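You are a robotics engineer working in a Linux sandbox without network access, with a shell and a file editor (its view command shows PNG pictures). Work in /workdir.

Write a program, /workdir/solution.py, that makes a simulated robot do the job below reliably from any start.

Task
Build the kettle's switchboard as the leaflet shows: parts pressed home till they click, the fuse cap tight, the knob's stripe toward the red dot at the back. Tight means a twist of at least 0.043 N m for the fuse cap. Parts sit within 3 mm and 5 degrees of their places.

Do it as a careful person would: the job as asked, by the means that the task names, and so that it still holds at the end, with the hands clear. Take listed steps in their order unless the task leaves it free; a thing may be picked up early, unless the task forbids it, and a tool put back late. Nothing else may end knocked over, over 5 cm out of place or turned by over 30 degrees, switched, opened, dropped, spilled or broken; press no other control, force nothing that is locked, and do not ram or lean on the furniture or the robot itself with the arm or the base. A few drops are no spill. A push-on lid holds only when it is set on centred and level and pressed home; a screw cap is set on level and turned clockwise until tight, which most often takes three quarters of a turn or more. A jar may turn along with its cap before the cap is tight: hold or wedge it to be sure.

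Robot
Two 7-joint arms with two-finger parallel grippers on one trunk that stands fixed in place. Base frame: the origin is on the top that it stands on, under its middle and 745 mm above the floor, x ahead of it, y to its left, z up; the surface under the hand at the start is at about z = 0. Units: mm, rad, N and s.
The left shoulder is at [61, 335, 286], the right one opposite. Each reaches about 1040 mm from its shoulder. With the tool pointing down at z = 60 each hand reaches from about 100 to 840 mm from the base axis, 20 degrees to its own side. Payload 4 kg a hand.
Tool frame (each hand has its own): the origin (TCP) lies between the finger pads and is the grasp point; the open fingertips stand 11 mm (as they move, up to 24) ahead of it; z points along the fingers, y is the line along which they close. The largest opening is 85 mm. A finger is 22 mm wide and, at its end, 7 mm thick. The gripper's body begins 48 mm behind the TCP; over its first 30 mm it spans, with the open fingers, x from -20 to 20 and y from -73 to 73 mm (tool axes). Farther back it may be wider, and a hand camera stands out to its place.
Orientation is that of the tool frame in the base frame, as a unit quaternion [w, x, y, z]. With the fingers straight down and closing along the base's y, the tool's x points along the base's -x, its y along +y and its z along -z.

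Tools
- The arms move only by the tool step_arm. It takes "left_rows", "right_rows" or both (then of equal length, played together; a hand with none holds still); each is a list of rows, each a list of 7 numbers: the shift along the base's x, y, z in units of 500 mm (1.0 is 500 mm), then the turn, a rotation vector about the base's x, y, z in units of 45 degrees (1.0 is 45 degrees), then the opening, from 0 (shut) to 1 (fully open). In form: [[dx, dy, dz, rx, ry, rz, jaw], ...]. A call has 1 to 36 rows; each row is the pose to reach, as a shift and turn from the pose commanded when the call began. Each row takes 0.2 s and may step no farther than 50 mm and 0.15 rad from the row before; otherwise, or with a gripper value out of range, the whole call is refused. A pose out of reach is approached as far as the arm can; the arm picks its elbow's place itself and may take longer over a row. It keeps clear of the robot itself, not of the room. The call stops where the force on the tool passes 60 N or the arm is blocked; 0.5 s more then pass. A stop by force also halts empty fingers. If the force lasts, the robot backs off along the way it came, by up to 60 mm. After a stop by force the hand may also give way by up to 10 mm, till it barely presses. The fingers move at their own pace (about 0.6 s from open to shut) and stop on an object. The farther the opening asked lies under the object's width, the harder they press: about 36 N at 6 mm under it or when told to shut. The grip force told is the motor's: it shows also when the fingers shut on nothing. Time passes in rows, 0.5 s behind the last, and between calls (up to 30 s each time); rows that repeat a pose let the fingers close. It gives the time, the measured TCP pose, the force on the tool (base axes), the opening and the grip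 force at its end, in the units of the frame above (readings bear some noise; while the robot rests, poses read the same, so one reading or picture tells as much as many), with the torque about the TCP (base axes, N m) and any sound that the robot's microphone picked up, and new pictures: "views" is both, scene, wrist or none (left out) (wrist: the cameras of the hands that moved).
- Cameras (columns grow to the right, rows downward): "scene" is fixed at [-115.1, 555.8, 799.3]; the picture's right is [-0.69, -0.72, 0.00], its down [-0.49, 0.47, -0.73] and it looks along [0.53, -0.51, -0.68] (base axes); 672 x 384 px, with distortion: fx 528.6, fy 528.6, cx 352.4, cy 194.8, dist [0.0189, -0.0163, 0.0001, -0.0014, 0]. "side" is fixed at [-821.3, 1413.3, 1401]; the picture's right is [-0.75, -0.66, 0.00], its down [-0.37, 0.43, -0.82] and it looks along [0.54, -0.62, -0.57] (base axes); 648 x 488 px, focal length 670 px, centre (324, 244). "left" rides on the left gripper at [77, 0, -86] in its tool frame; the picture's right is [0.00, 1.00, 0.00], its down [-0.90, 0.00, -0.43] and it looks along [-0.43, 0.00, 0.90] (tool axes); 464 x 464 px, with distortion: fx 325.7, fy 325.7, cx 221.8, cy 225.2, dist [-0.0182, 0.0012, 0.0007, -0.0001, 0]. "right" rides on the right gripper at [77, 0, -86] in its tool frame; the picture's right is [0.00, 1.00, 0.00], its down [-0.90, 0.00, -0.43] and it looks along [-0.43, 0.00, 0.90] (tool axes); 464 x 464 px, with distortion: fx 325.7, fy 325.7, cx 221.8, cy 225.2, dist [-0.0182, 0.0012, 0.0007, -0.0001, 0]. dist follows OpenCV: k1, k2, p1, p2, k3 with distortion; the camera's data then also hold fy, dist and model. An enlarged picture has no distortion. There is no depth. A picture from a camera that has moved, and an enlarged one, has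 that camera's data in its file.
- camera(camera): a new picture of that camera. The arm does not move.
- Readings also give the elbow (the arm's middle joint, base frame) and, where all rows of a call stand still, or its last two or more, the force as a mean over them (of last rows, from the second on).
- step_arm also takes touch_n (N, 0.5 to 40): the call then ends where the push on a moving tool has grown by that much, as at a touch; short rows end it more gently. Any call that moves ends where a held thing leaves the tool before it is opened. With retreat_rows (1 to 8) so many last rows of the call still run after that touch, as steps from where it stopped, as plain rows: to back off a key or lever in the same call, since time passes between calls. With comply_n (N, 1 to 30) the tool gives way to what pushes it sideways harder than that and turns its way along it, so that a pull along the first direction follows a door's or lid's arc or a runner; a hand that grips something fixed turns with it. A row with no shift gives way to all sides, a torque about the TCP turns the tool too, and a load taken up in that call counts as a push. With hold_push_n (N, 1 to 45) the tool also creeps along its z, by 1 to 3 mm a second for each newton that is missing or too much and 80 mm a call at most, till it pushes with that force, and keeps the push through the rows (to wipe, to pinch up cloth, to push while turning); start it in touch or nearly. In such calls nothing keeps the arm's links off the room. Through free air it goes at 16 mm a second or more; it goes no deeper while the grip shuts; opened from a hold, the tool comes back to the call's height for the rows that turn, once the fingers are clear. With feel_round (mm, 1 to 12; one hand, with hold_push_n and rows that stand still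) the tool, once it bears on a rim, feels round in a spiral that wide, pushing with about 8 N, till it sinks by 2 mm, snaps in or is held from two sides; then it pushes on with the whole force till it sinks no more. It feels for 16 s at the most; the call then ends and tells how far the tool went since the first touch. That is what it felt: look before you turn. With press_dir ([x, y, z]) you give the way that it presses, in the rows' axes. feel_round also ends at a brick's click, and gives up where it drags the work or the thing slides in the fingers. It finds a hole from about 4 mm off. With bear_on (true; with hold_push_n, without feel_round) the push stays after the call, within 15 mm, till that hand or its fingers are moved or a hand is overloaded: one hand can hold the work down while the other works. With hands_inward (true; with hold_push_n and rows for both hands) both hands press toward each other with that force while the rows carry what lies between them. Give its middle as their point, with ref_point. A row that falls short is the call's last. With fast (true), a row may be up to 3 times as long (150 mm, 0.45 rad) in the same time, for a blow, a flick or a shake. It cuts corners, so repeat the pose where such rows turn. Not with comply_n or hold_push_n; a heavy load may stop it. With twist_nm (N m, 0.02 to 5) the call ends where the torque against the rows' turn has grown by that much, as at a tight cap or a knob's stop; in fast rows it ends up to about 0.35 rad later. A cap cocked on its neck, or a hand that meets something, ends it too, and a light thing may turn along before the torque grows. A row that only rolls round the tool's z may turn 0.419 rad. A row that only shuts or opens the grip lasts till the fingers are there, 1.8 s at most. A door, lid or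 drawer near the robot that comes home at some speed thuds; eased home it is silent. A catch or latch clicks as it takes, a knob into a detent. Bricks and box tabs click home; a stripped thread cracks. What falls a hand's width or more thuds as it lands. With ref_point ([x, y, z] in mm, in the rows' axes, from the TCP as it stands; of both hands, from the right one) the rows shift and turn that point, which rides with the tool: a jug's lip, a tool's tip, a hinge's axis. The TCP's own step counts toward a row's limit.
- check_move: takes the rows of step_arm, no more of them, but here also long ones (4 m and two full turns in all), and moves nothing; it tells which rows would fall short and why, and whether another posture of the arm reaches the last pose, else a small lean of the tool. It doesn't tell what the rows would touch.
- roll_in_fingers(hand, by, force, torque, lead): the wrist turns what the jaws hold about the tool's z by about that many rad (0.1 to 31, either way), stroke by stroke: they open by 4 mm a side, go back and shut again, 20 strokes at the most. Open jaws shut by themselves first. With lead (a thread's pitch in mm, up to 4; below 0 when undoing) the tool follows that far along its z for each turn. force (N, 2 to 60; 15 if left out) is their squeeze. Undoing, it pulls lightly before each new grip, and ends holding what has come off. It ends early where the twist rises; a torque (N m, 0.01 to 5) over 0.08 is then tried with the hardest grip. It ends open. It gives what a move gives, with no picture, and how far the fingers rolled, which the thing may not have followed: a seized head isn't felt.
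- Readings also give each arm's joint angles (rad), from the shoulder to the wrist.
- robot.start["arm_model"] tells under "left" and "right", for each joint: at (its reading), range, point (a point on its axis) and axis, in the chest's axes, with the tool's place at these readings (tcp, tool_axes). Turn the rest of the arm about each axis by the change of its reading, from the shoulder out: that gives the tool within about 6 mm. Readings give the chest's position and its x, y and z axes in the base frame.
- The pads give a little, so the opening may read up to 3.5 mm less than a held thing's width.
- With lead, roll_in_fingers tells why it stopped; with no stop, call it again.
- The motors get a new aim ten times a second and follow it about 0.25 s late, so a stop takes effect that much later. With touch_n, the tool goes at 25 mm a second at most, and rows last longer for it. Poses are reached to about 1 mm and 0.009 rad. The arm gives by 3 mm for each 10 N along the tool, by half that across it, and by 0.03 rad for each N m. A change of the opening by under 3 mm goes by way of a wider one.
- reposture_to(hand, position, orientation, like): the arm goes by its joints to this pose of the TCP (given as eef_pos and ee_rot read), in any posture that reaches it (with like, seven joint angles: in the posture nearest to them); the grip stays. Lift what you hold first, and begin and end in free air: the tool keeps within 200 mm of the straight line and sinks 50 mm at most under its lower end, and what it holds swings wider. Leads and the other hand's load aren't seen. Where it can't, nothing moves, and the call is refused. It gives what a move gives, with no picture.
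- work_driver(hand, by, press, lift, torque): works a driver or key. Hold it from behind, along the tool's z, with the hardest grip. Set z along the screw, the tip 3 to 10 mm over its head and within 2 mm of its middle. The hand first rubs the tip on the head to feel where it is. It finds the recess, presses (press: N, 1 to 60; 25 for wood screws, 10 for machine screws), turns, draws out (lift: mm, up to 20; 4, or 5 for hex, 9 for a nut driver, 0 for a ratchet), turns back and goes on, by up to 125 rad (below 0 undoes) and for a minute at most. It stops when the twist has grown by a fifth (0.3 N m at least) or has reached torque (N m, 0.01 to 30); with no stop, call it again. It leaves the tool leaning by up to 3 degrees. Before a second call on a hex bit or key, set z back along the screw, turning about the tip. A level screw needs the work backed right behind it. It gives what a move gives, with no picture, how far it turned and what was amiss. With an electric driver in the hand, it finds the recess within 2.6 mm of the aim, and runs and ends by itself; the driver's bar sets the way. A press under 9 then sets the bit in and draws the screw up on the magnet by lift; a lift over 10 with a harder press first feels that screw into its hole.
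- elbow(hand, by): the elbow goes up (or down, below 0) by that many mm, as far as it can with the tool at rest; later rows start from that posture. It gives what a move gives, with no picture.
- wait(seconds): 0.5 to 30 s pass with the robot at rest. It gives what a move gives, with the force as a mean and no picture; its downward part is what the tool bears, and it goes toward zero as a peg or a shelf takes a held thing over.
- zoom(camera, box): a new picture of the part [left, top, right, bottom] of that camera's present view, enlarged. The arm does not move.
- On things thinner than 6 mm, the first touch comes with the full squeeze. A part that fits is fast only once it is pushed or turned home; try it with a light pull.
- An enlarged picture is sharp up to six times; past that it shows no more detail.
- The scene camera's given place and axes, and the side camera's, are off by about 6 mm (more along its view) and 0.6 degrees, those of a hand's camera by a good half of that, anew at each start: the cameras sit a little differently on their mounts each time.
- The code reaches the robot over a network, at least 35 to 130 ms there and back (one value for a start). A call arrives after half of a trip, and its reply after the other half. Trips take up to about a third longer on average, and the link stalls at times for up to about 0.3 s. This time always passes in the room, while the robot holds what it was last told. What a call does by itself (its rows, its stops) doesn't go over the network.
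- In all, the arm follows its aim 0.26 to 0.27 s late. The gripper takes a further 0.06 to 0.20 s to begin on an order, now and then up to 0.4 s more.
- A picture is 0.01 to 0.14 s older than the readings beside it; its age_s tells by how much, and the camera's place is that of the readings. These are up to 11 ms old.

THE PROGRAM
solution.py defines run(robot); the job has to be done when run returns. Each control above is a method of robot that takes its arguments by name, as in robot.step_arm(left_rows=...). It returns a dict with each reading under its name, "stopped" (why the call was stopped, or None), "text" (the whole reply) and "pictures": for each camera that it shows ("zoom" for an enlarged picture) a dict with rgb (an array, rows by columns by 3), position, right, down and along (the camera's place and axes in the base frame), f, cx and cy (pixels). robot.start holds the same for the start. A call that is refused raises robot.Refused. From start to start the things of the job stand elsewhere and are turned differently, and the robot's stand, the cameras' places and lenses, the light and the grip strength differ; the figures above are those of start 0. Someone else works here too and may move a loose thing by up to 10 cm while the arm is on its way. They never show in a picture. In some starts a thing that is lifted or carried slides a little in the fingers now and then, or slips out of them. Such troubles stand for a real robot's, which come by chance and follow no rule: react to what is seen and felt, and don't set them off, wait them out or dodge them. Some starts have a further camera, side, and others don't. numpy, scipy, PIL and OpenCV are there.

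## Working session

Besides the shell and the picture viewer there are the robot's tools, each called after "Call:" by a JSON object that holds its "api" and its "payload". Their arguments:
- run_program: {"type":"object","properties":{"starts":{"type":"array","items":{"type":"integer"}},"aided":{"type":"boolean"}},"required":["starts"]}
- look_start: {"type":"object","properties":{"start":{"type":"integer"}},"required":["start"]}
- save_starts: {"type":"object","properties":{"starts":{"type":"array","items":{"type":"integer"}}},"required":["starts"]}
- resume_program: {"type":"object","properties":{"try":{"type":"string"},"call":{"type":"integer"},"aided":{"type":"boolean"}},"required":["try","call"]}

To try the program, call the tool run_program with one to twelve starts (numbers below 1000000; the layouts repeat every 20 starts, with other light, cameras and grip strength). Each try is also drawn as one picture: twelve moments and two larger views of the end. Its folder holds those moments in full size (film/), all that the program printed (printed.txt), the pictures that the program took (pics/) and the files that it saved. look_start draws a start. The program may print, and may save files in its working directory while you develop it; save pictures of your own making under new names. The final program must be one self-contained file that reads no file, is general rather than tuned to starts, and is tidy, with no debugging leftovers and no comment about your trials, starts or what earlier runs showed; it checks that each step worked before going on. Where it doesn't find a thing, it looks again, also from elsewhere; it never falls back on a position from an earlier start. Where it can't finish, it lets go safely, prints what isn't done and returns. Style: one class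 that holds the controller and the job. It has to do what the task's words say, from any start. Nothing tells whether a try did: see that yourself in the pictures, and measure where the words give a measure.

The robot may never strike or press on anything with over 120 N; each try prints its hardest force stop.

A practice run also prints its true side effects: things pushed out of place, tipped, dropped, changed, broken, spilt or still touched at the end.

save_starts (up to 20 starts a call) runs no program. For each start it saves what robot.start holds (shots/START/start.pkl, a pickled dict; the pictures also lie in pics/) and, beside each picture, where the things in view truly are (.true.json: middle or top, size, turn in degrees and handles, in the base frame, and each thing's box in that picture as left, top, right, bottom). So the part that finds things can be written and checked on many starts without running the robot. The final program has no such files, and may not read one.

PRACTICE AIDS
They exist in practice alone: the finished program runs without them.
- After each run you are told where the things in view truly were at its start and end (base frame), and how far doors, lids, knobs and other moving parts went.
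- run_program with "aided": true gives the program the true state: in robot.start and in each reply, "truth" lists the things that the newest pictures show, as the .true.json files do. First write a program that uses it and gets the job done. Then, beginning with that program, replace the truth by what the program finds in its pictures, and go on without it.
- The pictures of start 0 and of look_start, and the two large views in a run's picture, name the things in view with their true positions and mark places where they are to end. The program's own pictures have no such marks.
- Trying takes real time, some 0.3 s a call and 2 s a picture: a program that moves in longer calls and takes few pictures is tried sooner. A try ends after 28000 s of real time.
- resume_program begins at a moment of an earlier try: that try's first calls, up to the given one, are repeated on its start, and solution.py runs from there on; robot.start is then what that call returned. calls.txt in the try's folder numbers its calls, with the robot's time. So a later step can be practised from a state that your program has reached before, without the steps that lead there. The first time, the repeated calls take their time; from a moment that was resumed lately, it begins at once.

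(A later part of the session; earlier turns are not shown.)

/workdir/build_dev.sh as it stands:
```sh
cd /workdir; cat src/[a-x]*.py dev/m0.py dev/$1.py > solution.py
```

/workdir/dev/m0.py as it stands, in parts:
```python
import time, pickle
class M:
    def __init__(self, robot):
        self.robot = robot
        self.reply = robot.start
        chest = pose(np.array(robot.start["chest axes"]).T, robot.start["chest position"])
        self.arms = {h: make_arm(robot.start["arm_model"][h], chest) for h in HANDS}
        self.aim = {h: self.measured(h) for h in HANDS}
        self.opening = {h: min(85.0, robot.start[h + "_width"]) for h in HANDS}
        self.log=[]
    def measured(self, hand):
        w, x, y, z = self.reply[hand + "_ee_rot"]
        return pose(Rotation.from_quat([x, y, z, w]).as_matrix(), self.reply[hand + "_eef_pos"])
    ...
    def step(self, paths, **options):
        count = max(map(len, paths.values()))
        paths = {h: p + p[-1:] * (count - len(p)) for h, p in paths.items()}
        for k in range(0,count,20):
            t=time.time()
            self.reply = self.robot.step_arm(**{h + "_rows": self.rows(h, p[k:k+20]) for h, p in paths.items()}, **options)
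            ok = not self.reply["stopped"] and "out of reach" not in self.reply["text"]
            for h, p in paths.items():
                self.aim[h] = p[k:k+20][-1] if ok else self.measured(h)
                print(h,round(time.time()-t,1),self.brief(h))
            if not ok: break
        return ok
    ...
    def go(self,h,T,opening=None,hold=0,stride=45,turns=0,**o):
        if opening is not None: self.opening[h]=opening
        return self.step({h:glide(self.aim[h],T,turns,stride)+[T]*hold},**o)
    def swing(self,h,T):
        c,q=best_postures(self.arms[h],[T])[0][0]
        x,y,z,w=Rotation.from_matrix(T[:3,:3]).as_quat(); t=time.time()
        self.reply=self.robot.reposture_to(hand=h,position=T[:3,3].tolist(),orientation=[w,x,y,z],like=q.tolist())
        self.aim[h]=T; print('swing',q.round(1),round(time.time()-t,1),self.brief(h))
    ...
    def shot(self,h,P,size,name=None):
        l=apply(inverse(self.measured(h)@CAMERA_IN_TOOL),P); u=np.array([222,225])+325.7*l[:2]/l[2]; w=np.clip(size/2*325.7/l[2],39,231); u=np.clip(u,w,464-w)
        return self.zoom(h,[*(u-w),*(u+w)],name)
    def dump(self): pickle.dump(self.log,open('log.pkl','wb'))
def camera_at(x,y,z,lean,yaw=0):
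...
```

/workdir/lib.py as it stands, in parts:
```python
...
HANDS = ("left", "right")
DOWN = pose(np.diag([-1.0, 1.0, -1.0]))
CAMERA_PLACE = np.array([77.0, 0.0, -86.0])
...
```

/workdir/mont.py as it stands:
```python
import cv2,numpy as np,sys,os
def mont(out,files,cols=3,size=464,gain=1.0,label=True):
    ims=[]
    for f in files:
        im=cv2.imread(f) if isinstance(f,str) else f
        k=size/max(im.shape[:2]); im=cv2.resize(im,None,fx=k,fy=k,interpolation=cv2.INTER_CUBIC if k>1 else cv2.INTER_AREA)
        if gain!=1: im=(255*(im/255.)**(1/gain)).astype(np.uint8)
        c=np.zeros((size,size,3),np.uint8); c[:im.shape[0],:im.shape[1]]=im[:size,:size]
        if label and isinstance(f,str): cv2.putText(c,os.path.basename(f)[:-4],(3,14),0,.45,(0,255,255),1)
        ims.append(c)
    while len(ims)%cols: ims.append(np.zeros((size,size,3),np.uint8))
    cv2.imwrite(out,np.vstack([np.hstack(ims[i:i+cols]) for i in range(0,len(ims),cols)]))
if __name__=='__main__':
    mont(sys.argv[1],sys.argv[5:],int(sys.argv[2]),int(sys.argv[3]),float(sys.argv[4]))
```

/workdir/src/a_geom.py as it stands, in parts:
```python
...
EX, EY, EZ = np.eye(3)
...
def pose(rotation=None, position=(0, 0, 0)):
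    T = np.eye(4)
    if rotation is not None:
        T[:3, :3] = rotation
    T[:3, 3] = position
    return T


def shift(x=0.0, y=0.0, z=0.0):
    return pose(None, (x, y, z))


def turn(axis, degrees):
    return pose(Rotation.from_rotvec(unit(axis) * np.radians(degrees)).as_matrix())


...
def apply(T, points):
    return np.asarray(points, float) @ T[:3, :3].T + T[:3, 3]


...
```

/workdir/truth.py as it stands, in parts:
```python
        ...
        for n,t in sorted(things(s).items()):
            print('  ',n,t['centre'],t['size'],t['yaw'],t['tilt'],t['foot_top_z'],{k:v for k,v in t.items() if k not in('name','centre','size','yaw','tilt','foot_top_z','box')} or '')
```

Call:
{"api": "run_program", "payload": {"starts": [1,2,8,10,11,15], "aided": true}}

```text
start 1: the program ran to its end; ended at 11 s after 13 calls; force stops 0; side effects: none; picture: runs/008_start1/film.png
truly, at the start (base frame, mm): fuse middle [435.0, 300.0, 27.0], turned -90.0 degrees; fuse holder middle [409.0, 221.0, 28.0], turned 47.0 degrees; pilot lamp middle [403.0, -190.0, 26.0], turned 104.0 degrees; red switch middle [281.0, -251.0, 26.0], turned -62.0 degrees; three-pin socket middle [355.0, 354.0, 25.0], turned 90.0 degrees; white switch middle [213.0, 225.0, 26.0], turned 146.0 degrees; two-pin socket middle [172.0, 28.0, 20.0], turned 81.0 degrees; timer unit middle [131.0, -258.0, 21.0], turned -10.0 degrees; cover frame middle [255.0, -10.0, 24.0], turned -90.0 degrees; fuse cap middle [335.0, 245.0, 20.0], turned -158.0 degrees; timer knob middle [299.0, -323.0, 18.0], turned -99.0 degrees; night light middle [383.0, -303.0, 34.0], turned -100.0 degrees; leaflet middle [610.0, -110.0, 133.0], turned -90.0 degrees; switchboard case middle [380.0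, -10.0, 34.0], turned -90.0 degrees; green work board middle [340.0, -10.0, 14.0], turned -90.0 degrees
truly, at the end (base frame, mm): fuse middle [435.0, 300.0, 27.0], turned -90.0 degrees; fuse holder middle [409.0, 221.0, 28.0], turned 47.0 degrees; pilot lamp middle [403.0, -190.0, 26.0], turned 104.0 degrees; red switch middle [281.0, -251.0, 26.0], turned -62.0 degrees; three-pin socket middle [355.0, 354.0, 25.0], turned 90.0 degrees; white switch middle [213.0, 225.0, 26.0], turned 146.0 degrees; two-pin socket middle [172.0, 28.0, 20.0], turned 81.0 degrees; timer unit middle [131.0, -258.0, 21.0], turned -10.0 degrees; cover frame middle [255.0, -10.0, 24.0], turned -90.0 degrees; fuse cap middle [335.0, 245.0, 20.0], turned -158.0 degrees; timer knob middle [299.0, -323.0, 18.0], turned -99.0 degrees; night light middle [383.0, -303.0, 34.0], turned -100.0 degrees; switchboard case middle [380.0, -10.0, 34.0], turned -90.0 degrees; green work board middle [340.0, -10.0, 14.0], turned -90.0 degrees; leaflet middle [610.0, -110.0, 133.0], turned -90.0 degrees
left 1.4 t=1.1 p=[465.7, 281.0, 329.8] F=[-0.5, 0.2, 0.2] M=[-0.05, -0.02, -0.03] w=85.3 g=0.1 q=[-0.6, 0.5, -1.2, 1.5, 0.4, 1.5, 2.6] 
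right 1.4 t=1.1 p=[440.8, -129.4, 331.5] F=[0.5, -0.3, 0.2] M=[-0.01, -0.02, 0.0] w=84.9 g=0.0 q=[0.0, 0.4, -0.7, 1.4, 0.2, 1.4, 2.4] 
left 1.4 t=2.5 p=[416.9, 128.0, 344.9] F=[-0.5, -0.3, -0.4] M=[0.02, 0.02, -0.01] w=85.3 g=0.1 q=[-0.3, 0.3, -1.2, 1.6, 0.4, 1.4, 2.2] 
right 1.4 t=2.5 p=[417.6, -159.6, 346.2] F=[-0.1, -0.2, 0.1] M=[0.03, 0.03, -0.01] w=84.9 g=0.0 q=[-0.1, 0.2, -0.7, 1.6, 0.2, 1.3, 2.5] 
left 4.3 t=6.8 p=[418.1, 349.2, 345.8] F=[0.2, -0.1, 0.0] M=[0.0, -0.03, -0.02] w=85.3 g=0.0 q=[-1.3, 0.3, -1.5, 1.7, 0.3, 1.3, 2.9] 
right 4.3 t=6.8 p=[418.3, -432.1, 344.6] F=[-0.2, -1.1, -0.5] M=[0.0, -0.04, 0.0] w=84.9 g=0.1 q=[-1.5, 0.3, -1.5, 1.7, 0.3, 1.3, 3.1] 
left 1.6 t=8.6 p=[282.5, 350.1, 313.5] F=[-0.3, 0.0, -0.3] M=[-0.01, 0.0, 0.01] w=85.3 g=0.1 q=[-1.2, 0.4, -1.6, 1.8, 0.3, 1.6, 2.7] 
right 1.6 t=8.6 p=[281.7, -430.8, 314.0] F=[0.3, 0.1, 0.5] M=[-0.08, -0.03, 0.0] w=84.9 g=0.0 q=[-1.4, 0.6, -1.7, 1.8, 0.5, 1.7, 2.8] 
left 2.4 t=11.1 p=[260.7, 129.3, 314.9] F=[0.6, -0.5, -0.4] M=[0.0, -0.02, 0.0] w=85.3 g=0.1 q=[-0.4, 0.4, -1.3, 1.7, 0.1, 1.5, 2.2] 
right 2.4 t=11.1 p=[261.0, -159.4, 316.4] F=[0.2, -0.7, 0.9] M=[0.04, -0.03, -0.01] w=84.9 g=0.1 q=[-0.5, 0.4, -1.4, 1.7, 0.1, 1.5, 2.2] 
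[1.0269489288330078, 0.8050539493560791, 1.2979164123535156, 0.9543681144714355, 1.042595386505127, 1.2285065650939941, 0.9572622776031494, 0.769221305847168] 19.41078519821167

start 2: the program ran to its end; ended at 13 s after 13 calls; force stops 0; side effects: none; picture: runs/008_start2/film.png
truly, at the start (base frame, mm): fuse middle [435.0, 200.0, 27.0], turned -90.0 degrees; fuse holder middle [258.0, 219.0, 28.0], turned -5.0 degrees; pilot lamp middle [374.0, -367.0, 26.0], turned 36.0 degrees; red switch middle [335.0, -295.0, 26.0], turned -72.0 degrees; three-pin socket middle [642.0, 141.0, 16.0], turned -100.0 degrees; white switch middle [299.0, 141.0, 26.0], turned -179.0 degrees; two-pin socket middle [531.0, 74.0, 16.0], turned 51.0 degrees; timer unit middle [169.0, -316.0, 26.0], turned -122.0 degrees; cover frame middle [255.0, -110.0, 24.0], turned -90.0 degrees; fuse cap middle [377.0, 285.0, 10.0], turned -1.0 degrees; timer knob middle [319.0, -387.0, 18.0], turned -117.0 degrees; night light middle [333.0, -449.0, 34.0], turned 95.0 degrees; leaflet middle [606.0, -200.0, 133.0], turned -91.0 degrees; switchboard case middle [380.0, -110.0, 34.0], turned -90.0 degrees; green work board middle [340.0, -110.0, 14.0], turned -90.0 degrees
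truly, at the end (base frame, mm): fuse middle [435.0, 200.0, 27.0], turned -90.0 degrees; fuse holder middle [258.0, 219.0, 28.0], turned -5.0 degrees; pilot lamp middle [374.0, -367.0, 26.0], turned 36.0 degrees; red switch middle [335.0, -295.0, 26.0], turned -72.0 degrees; three-pin socket middle [642.0, 141.0, 16.0], turned -100.0 degrees; white switch middle [299.0, 141.0, 26.0], turned -179.0 degrees; two-pin socket middle [531.0, 74.0, 16.0], turned 51.0 degrees; timer unit middle [169.0, -316.0, 26.0], turned -122.0 degrees; cover frame middle [255.0, -110.0, 24.0], turned -90.0 degrees; fuse cap middle [377.0, 285.0, 10.0], turned -1.0 degrees; timer knob middle [319.0, -387.0, 18.0], turned -117.0 degrees; night light middle [333.0, -449.0, 34.0], turned 95.0 degrees; switchboard case middle [380.0, -110.0, 34.0], turned -90.0 degrees; green work board middle [340.0, -110.0, 14.0], turned -90.0 degrees; leaflet middle [606.0, -200.0, 133.0], turned -91.0 degrees
left 1.1 t=0.9 p=[399.8, 227.0, 366.1] F=[0.8, 0.6, 0.2] M=[-0.02, 0.02, -0.02] w=85.4 g=0.0 q=[0.0, 0.1, -0.3, 1.6, 0.0, 1.5, 2.8] 
right 1.1 t=0.9 p=[446.9, -107.6, 330.2] F=[-0.6, -0.5, -0.3] M=[-0.01, 0.04, 0.01] w=85.2 g=0.0 q=[0.1, 0.4, -0.6, 1.4, 0.2, 1.4, 2.4] 
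left 1.8 t=2.0 p=[418.9, 129.4, 345.9] F=[-0.8, 0.6, 0.7] M=[0.01, -0.03, -0.03] w=85.4 g=0.1 q=[0.2, 0.2, -0.4, 1.6, 0.2, 1.3, 2.5] 
right 1.8 t=2.0 p=[416.1, -160.7, 344.5] F=[-0.1, -0.5, -0.2] M=[-0.01, 0.04, 0.01] w=85.2 g=0.0 q=[-0.0, 0.1, -0.6, 1.6, 0.2, 1.3, 2.5] 
left 8.6 t=9.4 p=[418.9, 350.1, 345.8] F=[-0.5, -0.1, 0.0] M=[0.02, -0.03, -0.01] w=85.4 g=0.1 q=[-1.2, 0.6, -1.8, 1.7, 0.7, 1.5, 2.5] 
right 8.6 t=9.4 p=[416.9, -432.1, 344.8] F=[-0.6, -0.3, 0.1] M=[-0.02, -0.02, 0.0] w=85.2 g=0.1 q=[-1.5, 0.4, -1.6, 1.7, 0.4, 1.3, 3.0] 
left 1.8 t=11.0 p=[280.8, 350.8, 313.0] F=[-0.3, 0.1, 0.1] M=[0.0, 0.01, 0.0] w=85.4 g=0.1 q=[-1.2, 0.6, -1.8, 1.8, 0.4, 1.7, 2.4] 
right 1.8 t=11.0 p=[280.1, -431.1, 313.1] F=[0.2, 1.4, -0.3] M=[-0.03, 0.02, 0.04] w=85.2 g=0.0 q=[-1.4, 0.6, -1.7, 1.8, 0.5, 1.7, 2.8] 
left 2.7 t=13.2 p=[259.6, 129.9, 317.0] F=[0.6, 0.1, 0.3] M=[-0.01, 0.01, 0.02] w=85.4 g=0.0 q=[-0.4, 0.5, -1.5, 1.7, 0.2, 1.5, 2.0] 
right 2.7 t=13.2 p=[260.5, -157.0, 312.4] F=[-0.1, -1.3, 0.1] M=[0.02, 0.01, 0.01] w=85.2 g=0.1 q=[-0.5, 0.4, -1.4, 1.8, 0.1, 1.5, 2.2] 
[1.2083311080932617, 0.978726863861084, 1.600081443786621, 0.774707555770874, 0.9504542350769043, 0.7286107540130615, 1.0083332061767578, 1.0071113109588623] 24.477161645889282

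start 8: the program ran to its end; ended at 10 s after 13 calls; force stops 0; side effects: none; picture: runs/008_start8/film.png
truly, at the start (base frame, mm): fuse middle [435.0, 200.0, 27.0], turned -90.0 degrees; fuse holder middle [259.0, 151.0, 28.0], turned 2.0 degrees; pilot lamp middle [432.0, -508.0, 17.0], turned -152.0 degrees; red switch middle [357.0, -285.0, 26.0], turned 17.0 degrees; three-pin socket middle [528.0, 108.0, 16.0], turned -25.0 degrees; white switch middle [266.0, 75.0, 26.0], turned 165.0 degrees; two-pin socket middle [414.0, 255.0, 25.0], turned -91.0 degrees; timer unit middle [326.0, -432.0, 30.0], turned -142.0 degrees; cover frame middle [255.0, -110.0, 24.0], turned -90.0 degrees; fuse cap middle [292.0, 284.0, 11.0], turned 55.0 degrees; timer knob middle [415.0, -350.0, 18.0], turned -144.0 degrees; night light middle [134.0, -360.0, 23.0], turned 175.0 degrees; leaflet middle [609.0, -241.0, 133.0], turned -89.0 degrees; switchboard case middle [380.0, -110.0, 34.0], turned -90.0 degrees; green work board middle [340.0, -110.0, 14.0], turned -90.0 degrees
truly, at the end (base frame, mm): fuse middle [435.0, 200.0, 27.0], turned -90.0 degrees; fuse holder middle [259.0, 151.0, 28.0], turned 2.0 degrees; pilot lamp middle [432.0, -508.0, 17.0], turned -152.0 degrees; red switch middle [357.0, -285.0, 26.0], turned 17.0 degrees; three-pin socket middle [528.0, 108.0, 16.0], turned -25.0 degrees; white switch middle [266.0, 75.0, 26.0], turned 165.0 degrees; two-pin socket middle [414.0, 255.0, 25.0], turned -91.0 degrees; timer unit middle [326.0, -432.0, 30.0], turned -142.0 degrees; cover frame middle [255.0, -110.0, 24.0], turned -90.0 degrees; fuse cap middle [292.0, 284.0, 11.0], turned 55.0 degrees; timer knob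 middle [415.0, -350.0, 18.0], turned -144.0 degrees; night light middle [134.0, -360.0, 23.0], turned 175.0 degrees; switchboard case middle [380.0, -110.0, 34.0], turned -90.0 degrees; green work board middle [340.0, -110.0, 14.0], turned -90.0 degrees; leaflet middle [609.0, -241.0, 133.0], turned -89.0 degrees
left 1.4 t=1.0 p=[523.4, 398.2, 330.0] F=[0.0, -0.5, -0.3] M=[0.0, 0.01, 0.0] w=85.2 g=0.1 q=[0.3, 0.4, 0.7, 1.3, -0.3, 1.5, -2.8] 
right 1.5 t=1.0 p=[499.3, -333.3, 330.0] F=[-0.8, 1.5, 0.3] M=[0.01, 0.02, -0.02] w=85.1 g=0.1 q=[0.6, 0.4, 0.9, 1.4, -0.3, 1.5, -2.8] 
left 2.8 t=3.4 p=[417.4, 129.3, 345.6] F=[0.6, 0.0, -0.6] M=[-0.02, 0.02, 0.01] w=85.2 g=0.1 q=[1.6, 0.5, 1.7, 1.6, -0.5, 1.5, -3.1] 
right 2.8 t=3.4 p=[418.1, -159.9, 344.4] F=[-0.6, -0.3, 0.2] M=[0.03, -0.01, -0.02] w=85.1 g=0.1 q=[1.6, 0.4, 1.7, 1.7, -0.5, 1.4, -3.1] 
left 2.9 t=5.8 p=[418.4, 350.5, 344.7] F=[-0.7, 0.4, 0.5] M=[-0.02, 0.06, -0.04] w=85.2 g=0.1 q=[1.3, 0.4, 1.9, 1.8, -0.4, 1.4, -2.5] 
right 2.9 t=5.8 p=[419.0, -430.1, 346.6] F=[0.3, 1.0, -0.6] M=[-0.03, 0.03, -0.01] w=85.1 g=0.0 q=[1.0, 0.2, 1.6, 1.7, -0.3, 1.3, -2.5] 
left 2.0 t=7.7 p=[282.0, 350.3, 313.8] F=[0.2, 0.5, 0.4] M=[-0.02, -0.02, -0.01] w=85.2 g=0.1 q=[1.3, 0.4, 1.8, 1.9, -0.2, 1.6, -2.5] 
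right 2.0 t=7.7 p=[281.7, -430.6, 314.2] F=[0.0, 0.3, -0.8] M=[0.05, 0.01, 0.0] w=85.1 g=0.0 q=[0.9, 0.3, 1.6, 1.8, -0.1, 1.6, -2.4] 
left 2.4 t=9.9 p=[261.7, 127.5, 315.4] F=[0.7, 0.1, -0.1] M=[-0.04, 0.0, 0.0] w=85.2 g=0.0 q=[1.6, 0.7, 1.9, 1.8, -0.6, 1.9, -2.9] 
right 2.4 t=9.9 p=[260.1, -159.2, 314.4] F=[-1.2, -0.8, 0.8] M=[-0.02, 0.03, -0.01] w=85.1 g=0.0 q=[1.7, 0.6, 1.8, 1.8, -0.5, 1.8, -2.9] 
[1.1971642971038818, 0.9816436767578125, 1.3239953517913818, 1.2928800582885742, 1.0784387588500977, 0.9488167762756348, 1.0678164958953857, 0.9549942016601562] 20.580034732818604

start 10: the program ran to its end; ended at 14 s after 13 calls; force stops 0; side effects: none; picture: runs/008_start10/film.png
truly, at the start (base frame, mm): fuse middle [385.0, 250.0, 27.0], turned -90.0 degrees; fuse holder middle [512.0, 69.0, 19.0], turned 79.0 degrees; pilot lamp middle [113.0, 3.0, 17.0], turned 161.0 degrees; red switch middle [363.0, -241.0, 26.0], turned -117.0 degrees; three-pin socket middle [50.0, 208.0, 16.0], turned -37.0 degrees; white switch middle [223.0, 179.0, 26.0], turned -14.0 degrees; two-pin socket middle [414.0, 321.0, 22.0], turned -54.0 degrees; timer unit middle [120.0, -108.0, 26.0], turned -46.0 degrees; cover frame middle [205.0, -60.0, 24.0], turned -90.0 degrees; fuse cap middle [309.0, 276.0, 20.0], turned -84.0 degrees; timer knob middle [350.0, -323.0, 18.0], turned 37.0 degrees; night light middle [466.0, -505.0, 23.0], turned 128.0 degrees; switchboard case middle [330.0, -60.0, 34.0], turned -90.0 degrees; leaflet middle [558.0, -167.0, 133.0], turned -88.0 degrees; green work board middle [290.0, -60.0, 14.0], turned -90.0 degrees
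truly, at the end (base frame, mm): fuse middle [385.0, 250.0, 27.0], turned -90.0 degrees; fuse holder middle [512.0, 69.0, 19.0], turned 79.0 degrees; pilot lamp middle [113.0, 3.0, 17.0], turned 161.0 degrees; red switch middle [363.0, -241.0, 26.0], turned -117.0 degrees; three-pin socket middle [50.0, 208.0, 16.0], turned -37.0 degrees; white switch middle [223.0, 179.0, 26.0], turned -14.0 degrees; two-pin socket middle [414.0, 321.0, 22.0], turned -54.0 degrees; timer unit middle [120.0, -108.0, 26.0], turned -46.0 degrees; cover frame middle [205.0, -60.0, 24.0], turned -90.0 degrees; fuse cap middle [309.0, 276.0, 20.0], turned -84.0 degrees; timer knob middle [350.0, -323.0, 18.0], turned 37.0 degrees; night light middle [466.0, -505.0, 23.0], turned 128.0 degrees; switchboard case middle [330.0, -60.0, 34.0], turned -90.0 degrees; green work board middle [290.0, -60.0, 14.0], turned -90.0 degrees; leaflet middle [558.0, -167.0, 133.0], turned -88.0 degrees
left 1.6 t=1.3 p=[405.3, 362.7, 329.8] F=[0.7, 0.6, -0.1] M=[0.01, -0.02, 0.01] w=85.4 g=0.0 q=[2.0, -0.8, 1.2, 1.7, 0.7, 1.7, 2.3] 
right 1.6 t=1.3 p=[376.0, -11.1, 351.5] F=[0.5, 0.1, 0.3] M=[-0.02, 0.0, 0.01] w=85.3 g=0.0 q=[0.8, 0.3, -0.0, 1.3, 0.0, 1.5, 2.4] 
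left 2.8 t=3.8 p=[419.5, 131.0, 344.3] F=[0.5, -0.2, 0.4] M=[-0.02, 0.0, 0.03] w=85.4 g=0.1 q=[2.6, -0.6, 1.5, 1.6, 0.7, 1.5, 2.0] 
right 2.8 t=3.8 p=[418.1, -159.3, 345.6] F=[0.1, -0.2, 0.0] M=[-0.03, -0.01, 0.0] w=85.3 g=0.1 q=[0.5, 0.1, 0.1, 1.6, 0.1, 1.3, 2.6] 
left 6.3 t=10.1 p=[418.4, 350.3, 344.8] F=[0.0, 0.0, -0.6] M=[0.01, -0.03, 0.04] w=85.4 g=0.1 q=[2.0, -0.8, 1.1, 1.8, 0.8, 1.6, 2.3] 
right 6.3 t=10.1 p=[419.1, -429.5, 344.5] F=[0.2, -0.1, 0.2] M=[-0.01, 0.04, -0.02] w=85.3 g=0.2 q=[-1.3, 0.8, -1.9, 1.7, 0.8, 1.6, 2.5] 
left 1.4 t=11.6 p=[282.6, 349.9, 315.0] F=[-0.5, 1.0, 0.1] M=[0.01, -0.02, 0.0] w=85.4 g=0.0 q=[2.0, -0.8, 1.2, 1.9, 0.5, 1.8, 2.2] 
right 1.4 t=11.6 p=[282.2, -429.6, 313.6] F=[0.7, 0.4, 0.0] M=[0.03, 0.0, -0.05] w=85.3 g=0.1 q=[-1.3, 0.8, -1.9, 1.8, 0.6, 1.9, 2.5] 
left 2.0 t=13.7 p=[261.3, 129.1, 314.5] F=[-0.5, 0.1, 0.2] M=[0.04, 0.03, 0.02] w=85.4 g=0.1 q=[2.6, -0.6, 1.5, 1.8, 0.3, 1.6, 1.9] 
right 2.0 t=13.7 p=[261.5, -158.5, 313.9] F=[-0.2, -0.4, 0.6] M=[-0.01, -0.02, -0.02] w=85.3 g=0.0 q=[-0.5, 0.5, -1.6, 1.7, 0.2, 1.6, 2.0] 
[1.0215134620666504, 0.7061710357666016, 1.2002029418945312, 0.6413435935974121, 0.9283120632171631, 0.9087231159210205, 0.9793345928192139, 0.7052090167999268] 21.3353488445282

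start 11: the program ran to its end; ended at 15 s after 13 calls; force stops 0; side effects: none; picture: runs/008_start11/film.png
truly, at the start (base frame, mm): fuse middle [385.0, 350.0, 27.0], turned -90.0 degrees; fuse holder middle [99.0, 65.0, 19.0], turned 77.0 degrees; pilot lamp middle [115.0, -133.0, 11.0], turned 31.0 degrees; red switch middle [266.0, -134.0, 26.0], turned 89.0 degrees; three-pin socket middle [306.0, 267.0, 25.0], turned 58.0 degrees; white switch middle [109.0, 197.0, 11.0], turned 0.0 degrees; two-pin socket middle [382.0, 438.0, 16.0], turned -139.0 degrees; timer unit middle [56.0, -220.0, 21.0], turned 179.0 degrees; cover frame middle [205.0, 40.0, 24.0], turned -90.0 degrees; fuse cap middle [302.0, 407.0, 20.0], turned 113.0 degrees; timer knob middle [226.0, -323.0, 18.0], turned -70.0 degrees; night light middle [416.0, -168.0, 34.0], turned 133.0 degrees; switchboard case middle [330.0, 40.0, 34.0], turned -90.0 degrees; leaflet middle [560.0, -60.0, 133.0], turned -90.0 degrees; green work board middle [290.0, 40.0, 14.0], turned -90.0 degrees
truly, at the end (base frame, mm): fuse middle [385.0, 350.0, 27.0], turned -90.0 degrees; fuse holder middle [99.0, 65.0, 19.0], turned 77.0 degrees; pilot lamp middle [115.0, -133.0, 11.0], turned 31.0 degrees; red switch middle [266.0, -134.0, 26.0], turned 89.0 degrees; three-pin socket middle [306.0, 267.0, 25.0], turned 58.0 degrees; white switch middle [109.0, 197.0, 11.0], turned 0.0 degrees; two-pin socket middle [382.0, 438.0, 16.0], turned -139.0 degrees; timer unit middle [56.0, -220.0, 21.0], turned 179.0 degrees; cover frame middle [205.0, 40.0, 24.0], turned -90.0 degrees; fuse cap middle [302.0, 407.0, 20.0], turned 113.0 degrees; timer knob middle [226.0, -323.0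, 18.0], turned -70.0 degrees; night light middle [416.0, -168.0, 34.0], turned 133.0 degrees; switchboard case middle [330.0, 40.0, 34.0], turned -90.0 degrees; green work board middle [290.0, 40.0, 14.0], turned -90.0 degrees; leaflet middle [560.0, -60.0, 133.0], turned -90.0 degrees
 2.2] 
left 4.5 t=4.8 p=[418.0, 130.4, 346.3] F=[0.1, -0.6, -0.3] M=[-0.01, 0.0, -0.02] w=85.2 g=0.1 q=[1.6, 0.5, 1.7, 1.6, -0.5, 1.5, -3.1] 
right 4.5 t=4.8 p=[418.6, -159.6, 346.0] F=[1.1, -0.3, 0.2] M=[0.04, 0.03, 0.0] w=85.2 g=0.0 q=[0.6, 0.1, 0.1, 1.6, 0.1, 1.3, 2.6] 
left 7.3 t=11.3 p=[418.1, 350.7, 345.7] F=[0.2, 0.4, -0.8] M=[-0.04, -0.02, -0.02] w=85.2 g=0.0 q=[1.3, 0.4, 1.9, 1.8, -0.4, 1.4, -2.5] the right upper arm leant on something, up to 44 N | hardest press of base, trunk or arm so far: 32 N | stops so far: 1 | stopped in row 7 (right hand): the arm was blocked (upper arm on something outside); the commanded pose is now the measured one
right 7.3 t=11.3 p=[419.5, -391.3, 346.4] F=[-0.1, 0.5, 0.2] M=[0.03, 0.0, -0.02] w=85.2 g=0.1 q=[-1.3, 0.7, -1.9, 1.7, 0.7, 1.5, 2.5] the right upper arm leant on something, up to 44 N | hardest press of base, trunk or arm so far: 32 N | stops so far: 1 | stopped in row 7 (right hand): the arm was blocked (upper arm on something outside); the commanded pose is now the measured one
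left 1.8 t=13.0 p=[313.4, 350.4, 322.0] F=[0.7, -0.3, 0.2] M=[-0.05, 0.0, 0.03] w=85.2 g=0.2 q=[1.3, 0.4, 1.8, 1.8, -0.3, 1.6, -2.5] the right upper arm leant on something, up to 67 N | hardest press of base, trunk or arm so far: 66 N | stops so far: 2 | stopped in row 4 (right hand): the arm was blocked (upper arm on something outside); the commanded pose is now the measured one
right 1.8 t=13.0 p=[316.3, -413.5, 326.4] F=[-0.7, -0.2, -0.1] M=[0.04, 0.01, 0.0] w=85.2 g=0.1 q=[-1.3, 0.7, -1.8, 1.7, 0.6, 1.8, 2.6] the right upper arm leant on something, up to 67 N | hardest press of base, trunk or arm so far: 66 N | stops so far: 2 | stopped in row 4 (right hand): the arm was blocked (upper arm on something outside); the commanded pose is now the measured one
left 2.8 t=15.1 p=[261.7, 128.5, 312.3] F=[-0.2, 0.8, 0.1] M=[-0.02, 0.0, -0.01] w=85.2 g=0.1 q=[1.6, 0.7, 1.9, 1.8, -0.6, 1.9, -2.9] the right upper arm leant on something, up to 12 N | hardest press of base, trunk or arm so far: 66 N | stops so far: 2
right 2.8 t=15.1 p=[260.6, -158.6, 313.2] F=[0.1, 0.1, 0.3] M=[0.0, -0.05, -0.03] w=85.2 g=0.0 q=[-0.5, 0.5, -1.5, 1.8, 0.2, 1.5, 2.1] the right upper arm leant on something, up to 12 N | hardest press of base, trunk or arm so far: 66 N | stops so far: 2
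[1.1772847175598145, 0.938234806060791, 1.616729974746704, 1.547621488571167, 1.0755748748779297, 0.9763998985290527, 1.1916179656982422, 1.0029337406158447] 27.248957872390747

start 15: the program ran to its end; ended at 14 s after 13 calls; force stops 0; side effects: none; picture: runs/008_start15/film.png
truly, at the start (base frame, mm): fuse middle [435.0, 300.0, 27.0], turned -90.0 degrees; fuse holder middle [145.0, 56.0, 11.0], turned -5.0 degrees; pilot lamp middle [58.0, -84.0, 17.0], turned -114.0 degrees; red switch middle [372.0, -248.0, 26.0], turned -54.0 degrees; three-pin socket middle [234.0, 331.0, 25.0], turned 109.0 degrees; white switch middle [227.0, 188.0, 26.0], turned -132.0 degrees; two-pin socket middle [191.0, 256.0, 25.0], turned 35.0 degrees; timer unit middle [365.0, -312.0, 30.0], turned 97.0 degrees; cover frame middle [255.0, -10.0, 24.0], turned -90.0 degrees; fuse cap middle [313.0, 306.0, 20.0], turned -172.0 degrees; timer knob middle [415.0, -392.0, 13.0], turned -79.0 degrees; night light middle [475.0, -228.0, 34.0], turned -30.0 degrees; switchboard case middle [380.0, -10.0, 34.0], turned -90.0 degrees; green work board middle [340.0, -10.0, 14.0], turned -90.0 degrees; leaflet middle [610.0, -110.0, 133.0], turned -90.0 degrees
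truly, at the end (base frame, mm): fuse middle [435.0, 300.0, 27.0], turned -90.0 degrees; fuse holder middle [145.0, 56.0, 11.0], turned -5.0 degrees; pilot lamp middle [58.0, -84.0, 17.0], turned -114.0 degrees; red switch middle [372.0, -248.0, 26.0], turned -54.0 degrees; three-pin socket middle [234.0, 331.0, 25.0], turned 109.0 degrees; two-pin socket middle [191.0, 256.0, 25.0], turned 35.0 degrees; timer unit middle [365.0, -312.0, 30.0], turned 97.0 degrees; cover frame middle [255.0, -10.0, 24.0], turned -90.0 degrees; fuse cap middle [313.0, 306.0, 20.0], turned -172.0 degrees; timer knob middle [415.0, -392.0, 13.0], turned -79.0 degrees; night light middle [475.0, -228.0, 34.0], turned -30.0 degrees; switchboard case middle [380.0, -10.0, 34.0], turned -90.0 degrees; green work board middle [340.0, -10.0, 14.0], turned -90.0 degrees; leaflet middle [610.0, -110.0, 133.0], turned -90.0 degrees
left 1.3 t=0.9 p=[409.2, 356.9, 330.3] F=[-0.8, 0.7, 0.7] M=[-0.02, 0.0, 0.01] w=85.3 g=0.0 q=[-1.1, 0.7, -1.8, 1.7, 0.7, 1.7, 2.4] 
right 1.3 t=0.9 p=[374.1, -33.0, 329.8] F=[-0.3, -0.1, -0.1] M=[-0.01, 0.03, -0.01] w=85.0 g=0.0 q=[0.7, 0.3, -0.1, 1.4, 0.0, 1.4, 2.4] 
left 3.0 t=3.5 p=[419.3, 130.7, 344.5] F=[0.0, 1.3, 0.8] M=[-0.06, -0.03, -0.07] w=85.3 g=0.1 q=[-0.4, 0.5, -1.5, 1.6, 0.7, 1.5, 2.0] 
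right 3.0 t=3.5 p=[417.7, -159.5, 348.2] F=[-0.6, -0.2, -0.2] M=[0.0, 0.01, -0.03] w=85.0 g=0.1 q=[0.5, 0.1, -0.0, 1.6, 0.1, 1.3, 2.6] 
left 6.2 t=9.1 p=[420.1, 352.1, 342.8] F=[0.4, -0.5, -0.2] M=[-0.01, -0.01, 0.02] w=85.3 g=0.1 q=[-1.1, 0.7, -1.9, 1.7, 0.7, 1.6, 2.4] 
right 6.2 t=9.1 p=[417.8, -427.5, 346.7] F=[-0.9, -0.4, 0.5] M=[-0.04, -0.04, -0.01] w=85.0 g=0.0 q=[-1.3, 0.7, -1.9, 1.7, 0.8, 1.6, 2.6] 
left 2.8 t=11.7 p=[282.8, 349.6, 316.2] F=[-0.4, 0.0, -0.5] M=[0.0, 0.02, 0.01] w=85.3 g=0.2 q=[-1.1, 0.7, -1.8, 1.8, 0.5, 1.8, 2.3] 
right 2.8 t=11.7 p=[280.7, -430.0, 313.9] F=[0.8, 0.0, -1.2] M=[0.0, -0.01, 0.0] w=85.0 g=0.0 q=[-1.3, 0.7, -1.8, 1.8, 0.5, 1.8, 2.6] 
left 2.9 t=14.0 p=[259.4, 128.9, 312.1] F=[-0.5, -0.6, 0.3] M=[-0.03, 0.01, 0.02] w=85.3 g=0.1 q=[-0.4, 0.5, -1.5, 1.7, 0.3, 1.5, 2.0] 
right 2.9 t=14.0 p=[261.4, -162.0, 315.8] F=[-0.4, 0.2, -1.0] M=[-0.02, -0.03, 0.02] w=85.0 g=0.1 q=[-0.5, 0.5, -1.5, 1.7, 0.2, 1.6, 2.1] 
[1.3029046058654785, 0.9850194454193115, 1.3739128112792969, 1.0174975395202637, 1.060938835144043, 0.7612817287445068, 1.2022945880889893, 0.9665722846984863] 25.046469926834106
```

```bash
cd /workdir; ls runs; for d in runs/00[89]* runs/01*; do tail -n1 $d/printed.txt; stat -c %y $d/printed.txt $d/s0left.png; done
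```

```text
002_start0
003_start0
004_start0
005_start0
006_start0
007_start0
008_start1
008_start10
008_start11
008_start15
008_start2
008_start8
[1.0269489288330078, 0.8050539493560791, 1.2979164123535156, 0.9543681144714355, 1.042595386505127, 1.2285065650939941, 0.9572622776031494, 0.769221305847168] 19.41078519821167
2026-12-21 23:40:33.381410486 +0000
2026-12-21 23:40:17.853410486 +0000
[1.0215134620666504, 0.7061710357666016, 1.2002029418945312, 0.6413435935974121, 0.9283120632171631, 0.9087231159210205, 0.9793345928192139, 0.7052090167999268] 21.3353488445282
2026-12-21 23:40:35.049410486 +0000
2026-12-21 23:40:19.133410486 +0000
[1.1772847175598145, 0.938234806060791, 1.616729974746704, 1.547621488571167, 1.0755748748779297, 0.9763998985290527, 1.1916179656982422, 1.0029337406158447] 27.248957872390747
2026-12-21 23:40:14.197410486 +0000
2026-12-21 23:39:53.853410486 +0000
[1.3029046058654785, 0.9850194454193115, 1.3739128112792969, 1.0174975395202637, 1.060938835144043, 0.7612817287445068, 1.2022945880889893, 0.9665722846984863] 25.046469926834106
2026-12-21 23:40:11.997410486 +0000
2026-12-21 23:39:52.597410486 +0000
[1.2083311080932617, 0.978726863861084, 1.600081443786621, 0.774707555770874, 0.9504542350769043, 0.7286107540130615, 1.0083332061767578, 1.0071113109588623] 24.477161645889282
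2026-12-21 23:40:11.361410486 +0000
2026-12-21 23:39:51.105410486 +0000
[1.1971642971038818, 0.9816436767578125, 1.3239953517913818, 1.2928800582885742, 1.0784387588500977, 0.9488167762756348, 1.0678164958953857, 0.9549942016601562] 20.580034732818604
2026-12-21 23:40:09.849410486 +0000
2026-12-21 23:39:54.741410486 +0000tail: cannot open 'runs/01*/printed.txt' for reading: No such file or directory
stat: cannot statx 'runs/01*/printed.txt': No such file or directory
stat: cannot statx 'runs/01*/s0left.png': No such file or directory
```

```bash
cd /workdir/runs; python3 ../mont.py /tmp/a.png 4 420 1.0 $(for s in 10 8; do for n in s2right s3right s3left s2left s1right s0right s0left s1left; do echo 008_start$s/$n.png; done; done)
```

```text
(no output)
```

View /tmp/a.png

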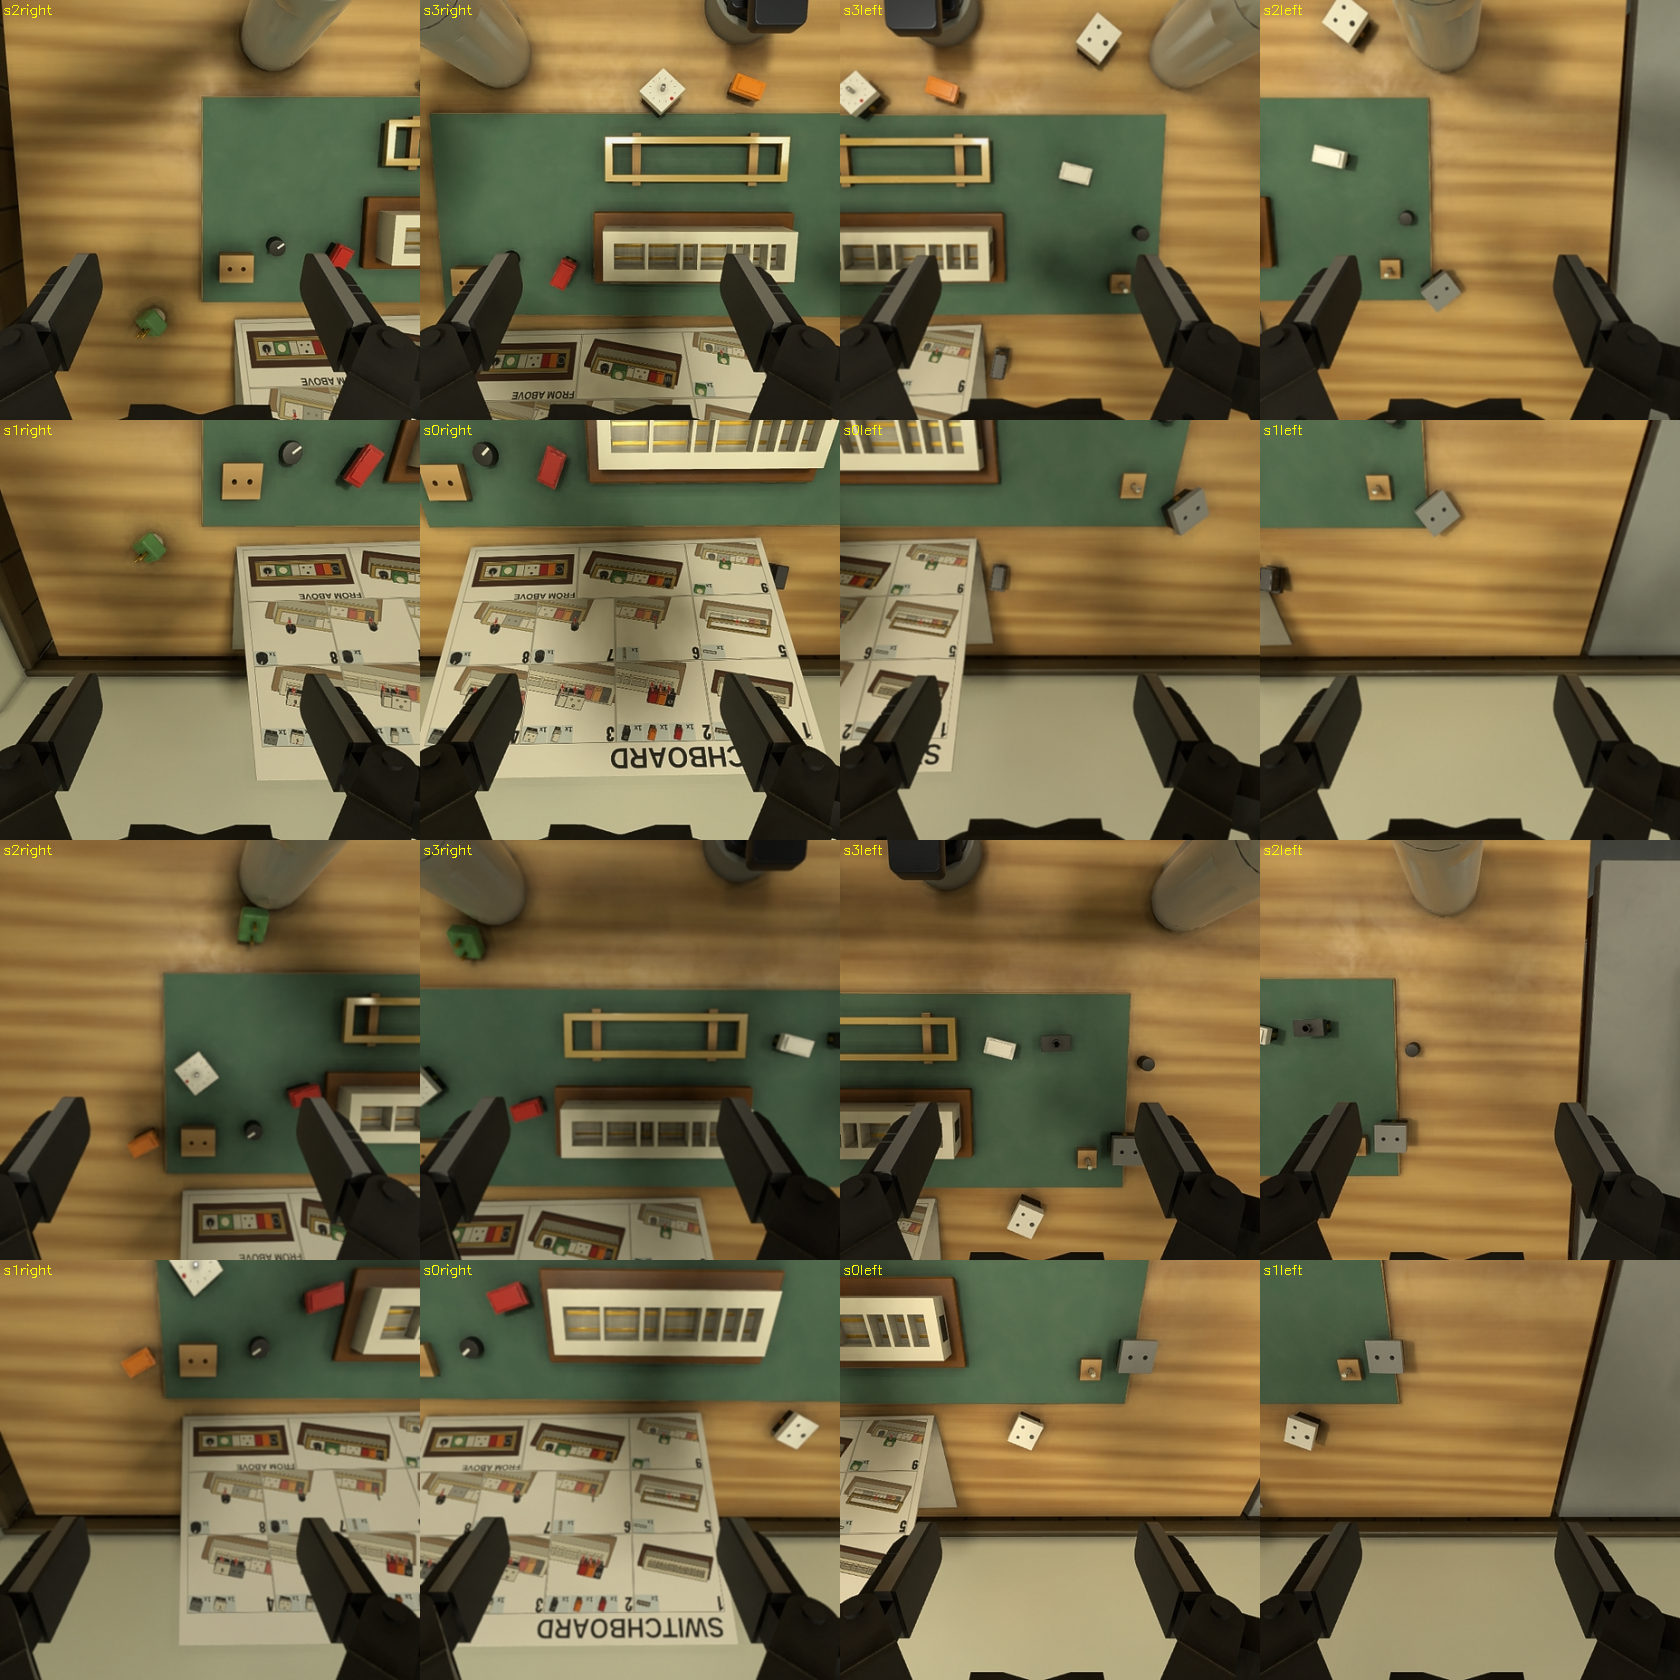

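```bash
cd /workdir; python3 - <<'E'
s=open('dev/m0.py').read()
s=s.replace("import time, pickle\n","import time, pickle\n_f=open('log.txt','w')\ndef print(*a):\n    _f.write(' '.join(map(str,a))+'\\n'); _f.flush()\n")
s=s.replace("            ok = not","            self.moves.append((q0,{h:p[k:k+20] for h,p in paths.items()},{h:self.reply[h+'_joint angles'] for h in HANDS},self.reply['time_s']-t0))\n            ok = not")
s=s.replace("            t=time.time()\n            self.reply = self.robot.step","            t=time.time(); q0={h:self.reply[h+'_joint angles'] for h in HANDS}; t0=self.reply['time_s']\n            self.reply = self.robot.step")
s=s.replace("self.log=[]","self.log=[]; self.moves=[]").replace("def dump(self): ","def dump(self): pickle.dump(self.moves,open('moves.pkl','wb')); ")
s+='''
def tip(w): return float(np.interp(w,[0,10,25,40,50,60,70,85],[24.2,24.4,23.9,22.5,21,18.9,16.4,11]))
SLOT={'fuse holder':-100.8,'pilot lamp':-78.2,'red switch':-55.6,'three-pin socket':-22.0,'white switch':11.6,'two-pin socket':45.2,'timer unit':89.8}
def hand(x,y,z,yaw): return shift(x,y,z)@turn(EZ,yaw)@DOWN
'''
open('dev/m0.py','w').write(s)
E
cat > dev/e5.py <<'E'
def run(robot):
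    m=M(robot)
    try: job(m,robot)
    finally: m.dump()
def job(m,robot):
    T={t['name']:t for t in robot.start['truth']}
    T['white switch']=dict(centre=[198,206,26],yaw=-34,foot_top_z=[9,43])
    cx,cy=380,-10
    park={'left':hand(350,400,250,180),'right':hand(350,-400,250,180)}
    for h in HANDS: m.swing(h,park[h])
    for n,h in (('fuse holder','left'),('pilot lamp','right'),('red switch','right'),('three-pin socket','left'),('white switch','left'),('two-pin socket','left'),('timer unit','right')):
        print('=====',n); t=T[n]; x,y,_=t['centre']; foot=t['foot_top_z'][0]; nm=n.replace(' ','_')
        o='right' if h=='left' else 'left'; sg=1 if h=='left' else -1
        flip=0 if abs((t['yaw']-180+180)%360-180)<90 else 180
        yaw=t['yaw']+flip; yaw2=-90+flip
        if n not in('three-pin socket','timer unit'): yaw2=90*sg
        m.opening[h]=55
        m.swing(h,hand(x,y,170,yaw)); m.go(h,hand(x,y,170,yaw),hold=1)
        m.shot(h,[x,y,foot+20],80,nm+'_pre')
        gz=31-7+tip(40)
        m.go(h,hand(x,y,foot+gz,yaw),stride=25); m.go(h,m.aim[h],opening=0,hold=1)
        m.go(h,hand(x,y,200,yaw),stride=25,hold=1)
        m.shot(h,apply(m.aim[h],[0,0,30]),70,nm+'_held')
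        if n in ('fuse holder','pilot lamp','red switch','three-pin socket','timer unit'):
            P=np.array([300,0,170.]); 
            m.swing(h,hand(300,0,200,90*sg))
            R=turn(EZ,90*sg)@turn(EY,-65)@DOWN
            m.swing(o,pose(R[:3,:3],P+[0,-sg*240,0]-R[:3,:3]@CAMERA_PLACE))
            m.shot(o,P,60,nm+'_side0')
            m.go(h,hand(300,0,200,180),hold=1); m.shot(o,P,60,nm+'_side1')
            m.go(h,shift(300,0,200)@turn(EX,-sg*40)@turn(EZ,150*sg)@DOWN,hold=1); m.shot(o,apply(m.aim[h],[0,0,30]),70,nm+'_side2')
            m.go(h,hand(300,0,200,180))
            m.swing(o,park[o])
        sy=cy-SLOT[n]
        m.swing(h,hand(cx,sy,170,yaw2))
        m.go(h,hand(cx,sy,59+gz+4,yaw2),stride=25,hold=1)
        m.shot(h,apply(m.aim[h],[0,0,35]),90,nm+'_over')
        ok=m.go(h,hand(cx,sy,59+gz-12,yaw2),stride=2,touch_n=5)
        if not ok:
            m.step({h:[m.aim[h]]*3},hold_push_n=10,feel_round=3); m.aim[h]=m.measured(h)
        m.shot(h,apply(m.aim[h],[0,0,35]),90,nm+'_in')
        m.go(h,m.aim[h],opening=50,hold=1)
        m.go(h,hand(cx,sy,135,yaw2),hold=1)
        m.shot(h,[cx,sy,65],90,nm+'_loose')
        m.go(h,hand(cx,sy,135,yaw2),opening=22,hold=1)
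        top=68+{'pilot lamp':2,'red switch':3,'white switch':3}.get(n,0)
        m.go(h,hand(cx,sy,top+24+12,yaw2))
        for k in range(6):
            m.go(h,hand(cx,sy,top+24-8,yaw2),stride=1,touch_n=[2,6,12,18,25,35][k])
        m.go(h,hand(cx,sy,135,yaw2),hold=1)
        m.shot(h,[cx,sy,65],90,nm+'_done'); print([t for t in m.log[-1]['truth'] if t['name']==n])
        m.go(h,hand(cx,sy,170,yaw2))
        m.swing(h,park[h])
E
sh build_dev.sh e5
```

```text
(no output)
```

Call:
{"api": "run_program", "payload": {"starts": [0], "aided": true}}

```text
start 0: the program ran to its end; ended at 445 s after 239 calls; force stops 0; side effects: none; picture: runs/009_start0/film.png
truly, at the start (base frame, mm): fuse middle [435.0, 300.0, 27.0], turned -90.0 degrees; fuse holder middle [531.0, 170.0, 19.0], turned -51.0 degrees; pilot lamp middle [224.0, -214.0, 26.0], turned -64.0 degrees; red switch middle [342.0, -228.0, 26.0], turned 14.0 degrees; three-pin socket middle [489.0, 315.0, 25.0], turned 88.0 degrees; white switch middle [198.0, 206.0, 26.0], turned -34.0 degrees; two-pin socket middle [483.0, 385.0, 16.0], turned 70.0 degrees; timer unit middle [443.0, -255.0, 30.0], turned 48.0 degrees; cover frame middle [255.0, -10.0, 24.0], turned -90.0 degrees; fuse cap middle [418.0, 328.0, 20.0], turned -97.0 degrees; timer knob middle [283.0, -394.0, 9.0], turned -89.0 degrees; night light middle [476.0, -362.0, 34.0], turned -108.0 degrees; switchboard case middle [380.0, -10.0, 34.0], turned -90.0 degrees; green work board middle [340.0, -10.0, 14.0], turned -90.0 degrees; leaflet middle [610.0, -110.0, 133.0], turned -90.0 degrees
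truly, at the end (base frame, mm): fuse middle [435.0, 300.0, 27.0], turned -90.0 degrees; fuse holder middle [381.0, 91.0, 58.0], turned -90.0 degrees; pilot lamp middle [224.0, -214.0, 26.0], turned -64.0 degrees; red switch middle [381.0, 46.0, 56.0], turned 90.0 degrees; three-pin socket middle [381.0, 12.0, 55.0], turned -90.0 degrees; two-pin socket middle [381.0, -55.0, 55.0], turned -90.0 degrees; timer unit middle [381.0, -100.0, 60.0], turned -90.0 degrees; cover frame middle [255.0, -10.0, 24.0], turned -90.0 degrees; fuse cap middle [418.0, 328.0, 20.0], turned -97.0 degrees; timer knob middle [283.0, -394.0, 9.0], turned -89.0 degrees; night light middle [476.0, -362.0, 34.0], turned -108.0 degrees; leaflet middle [610.0, -110.0, 133.0], turned -90.0 degrees
```

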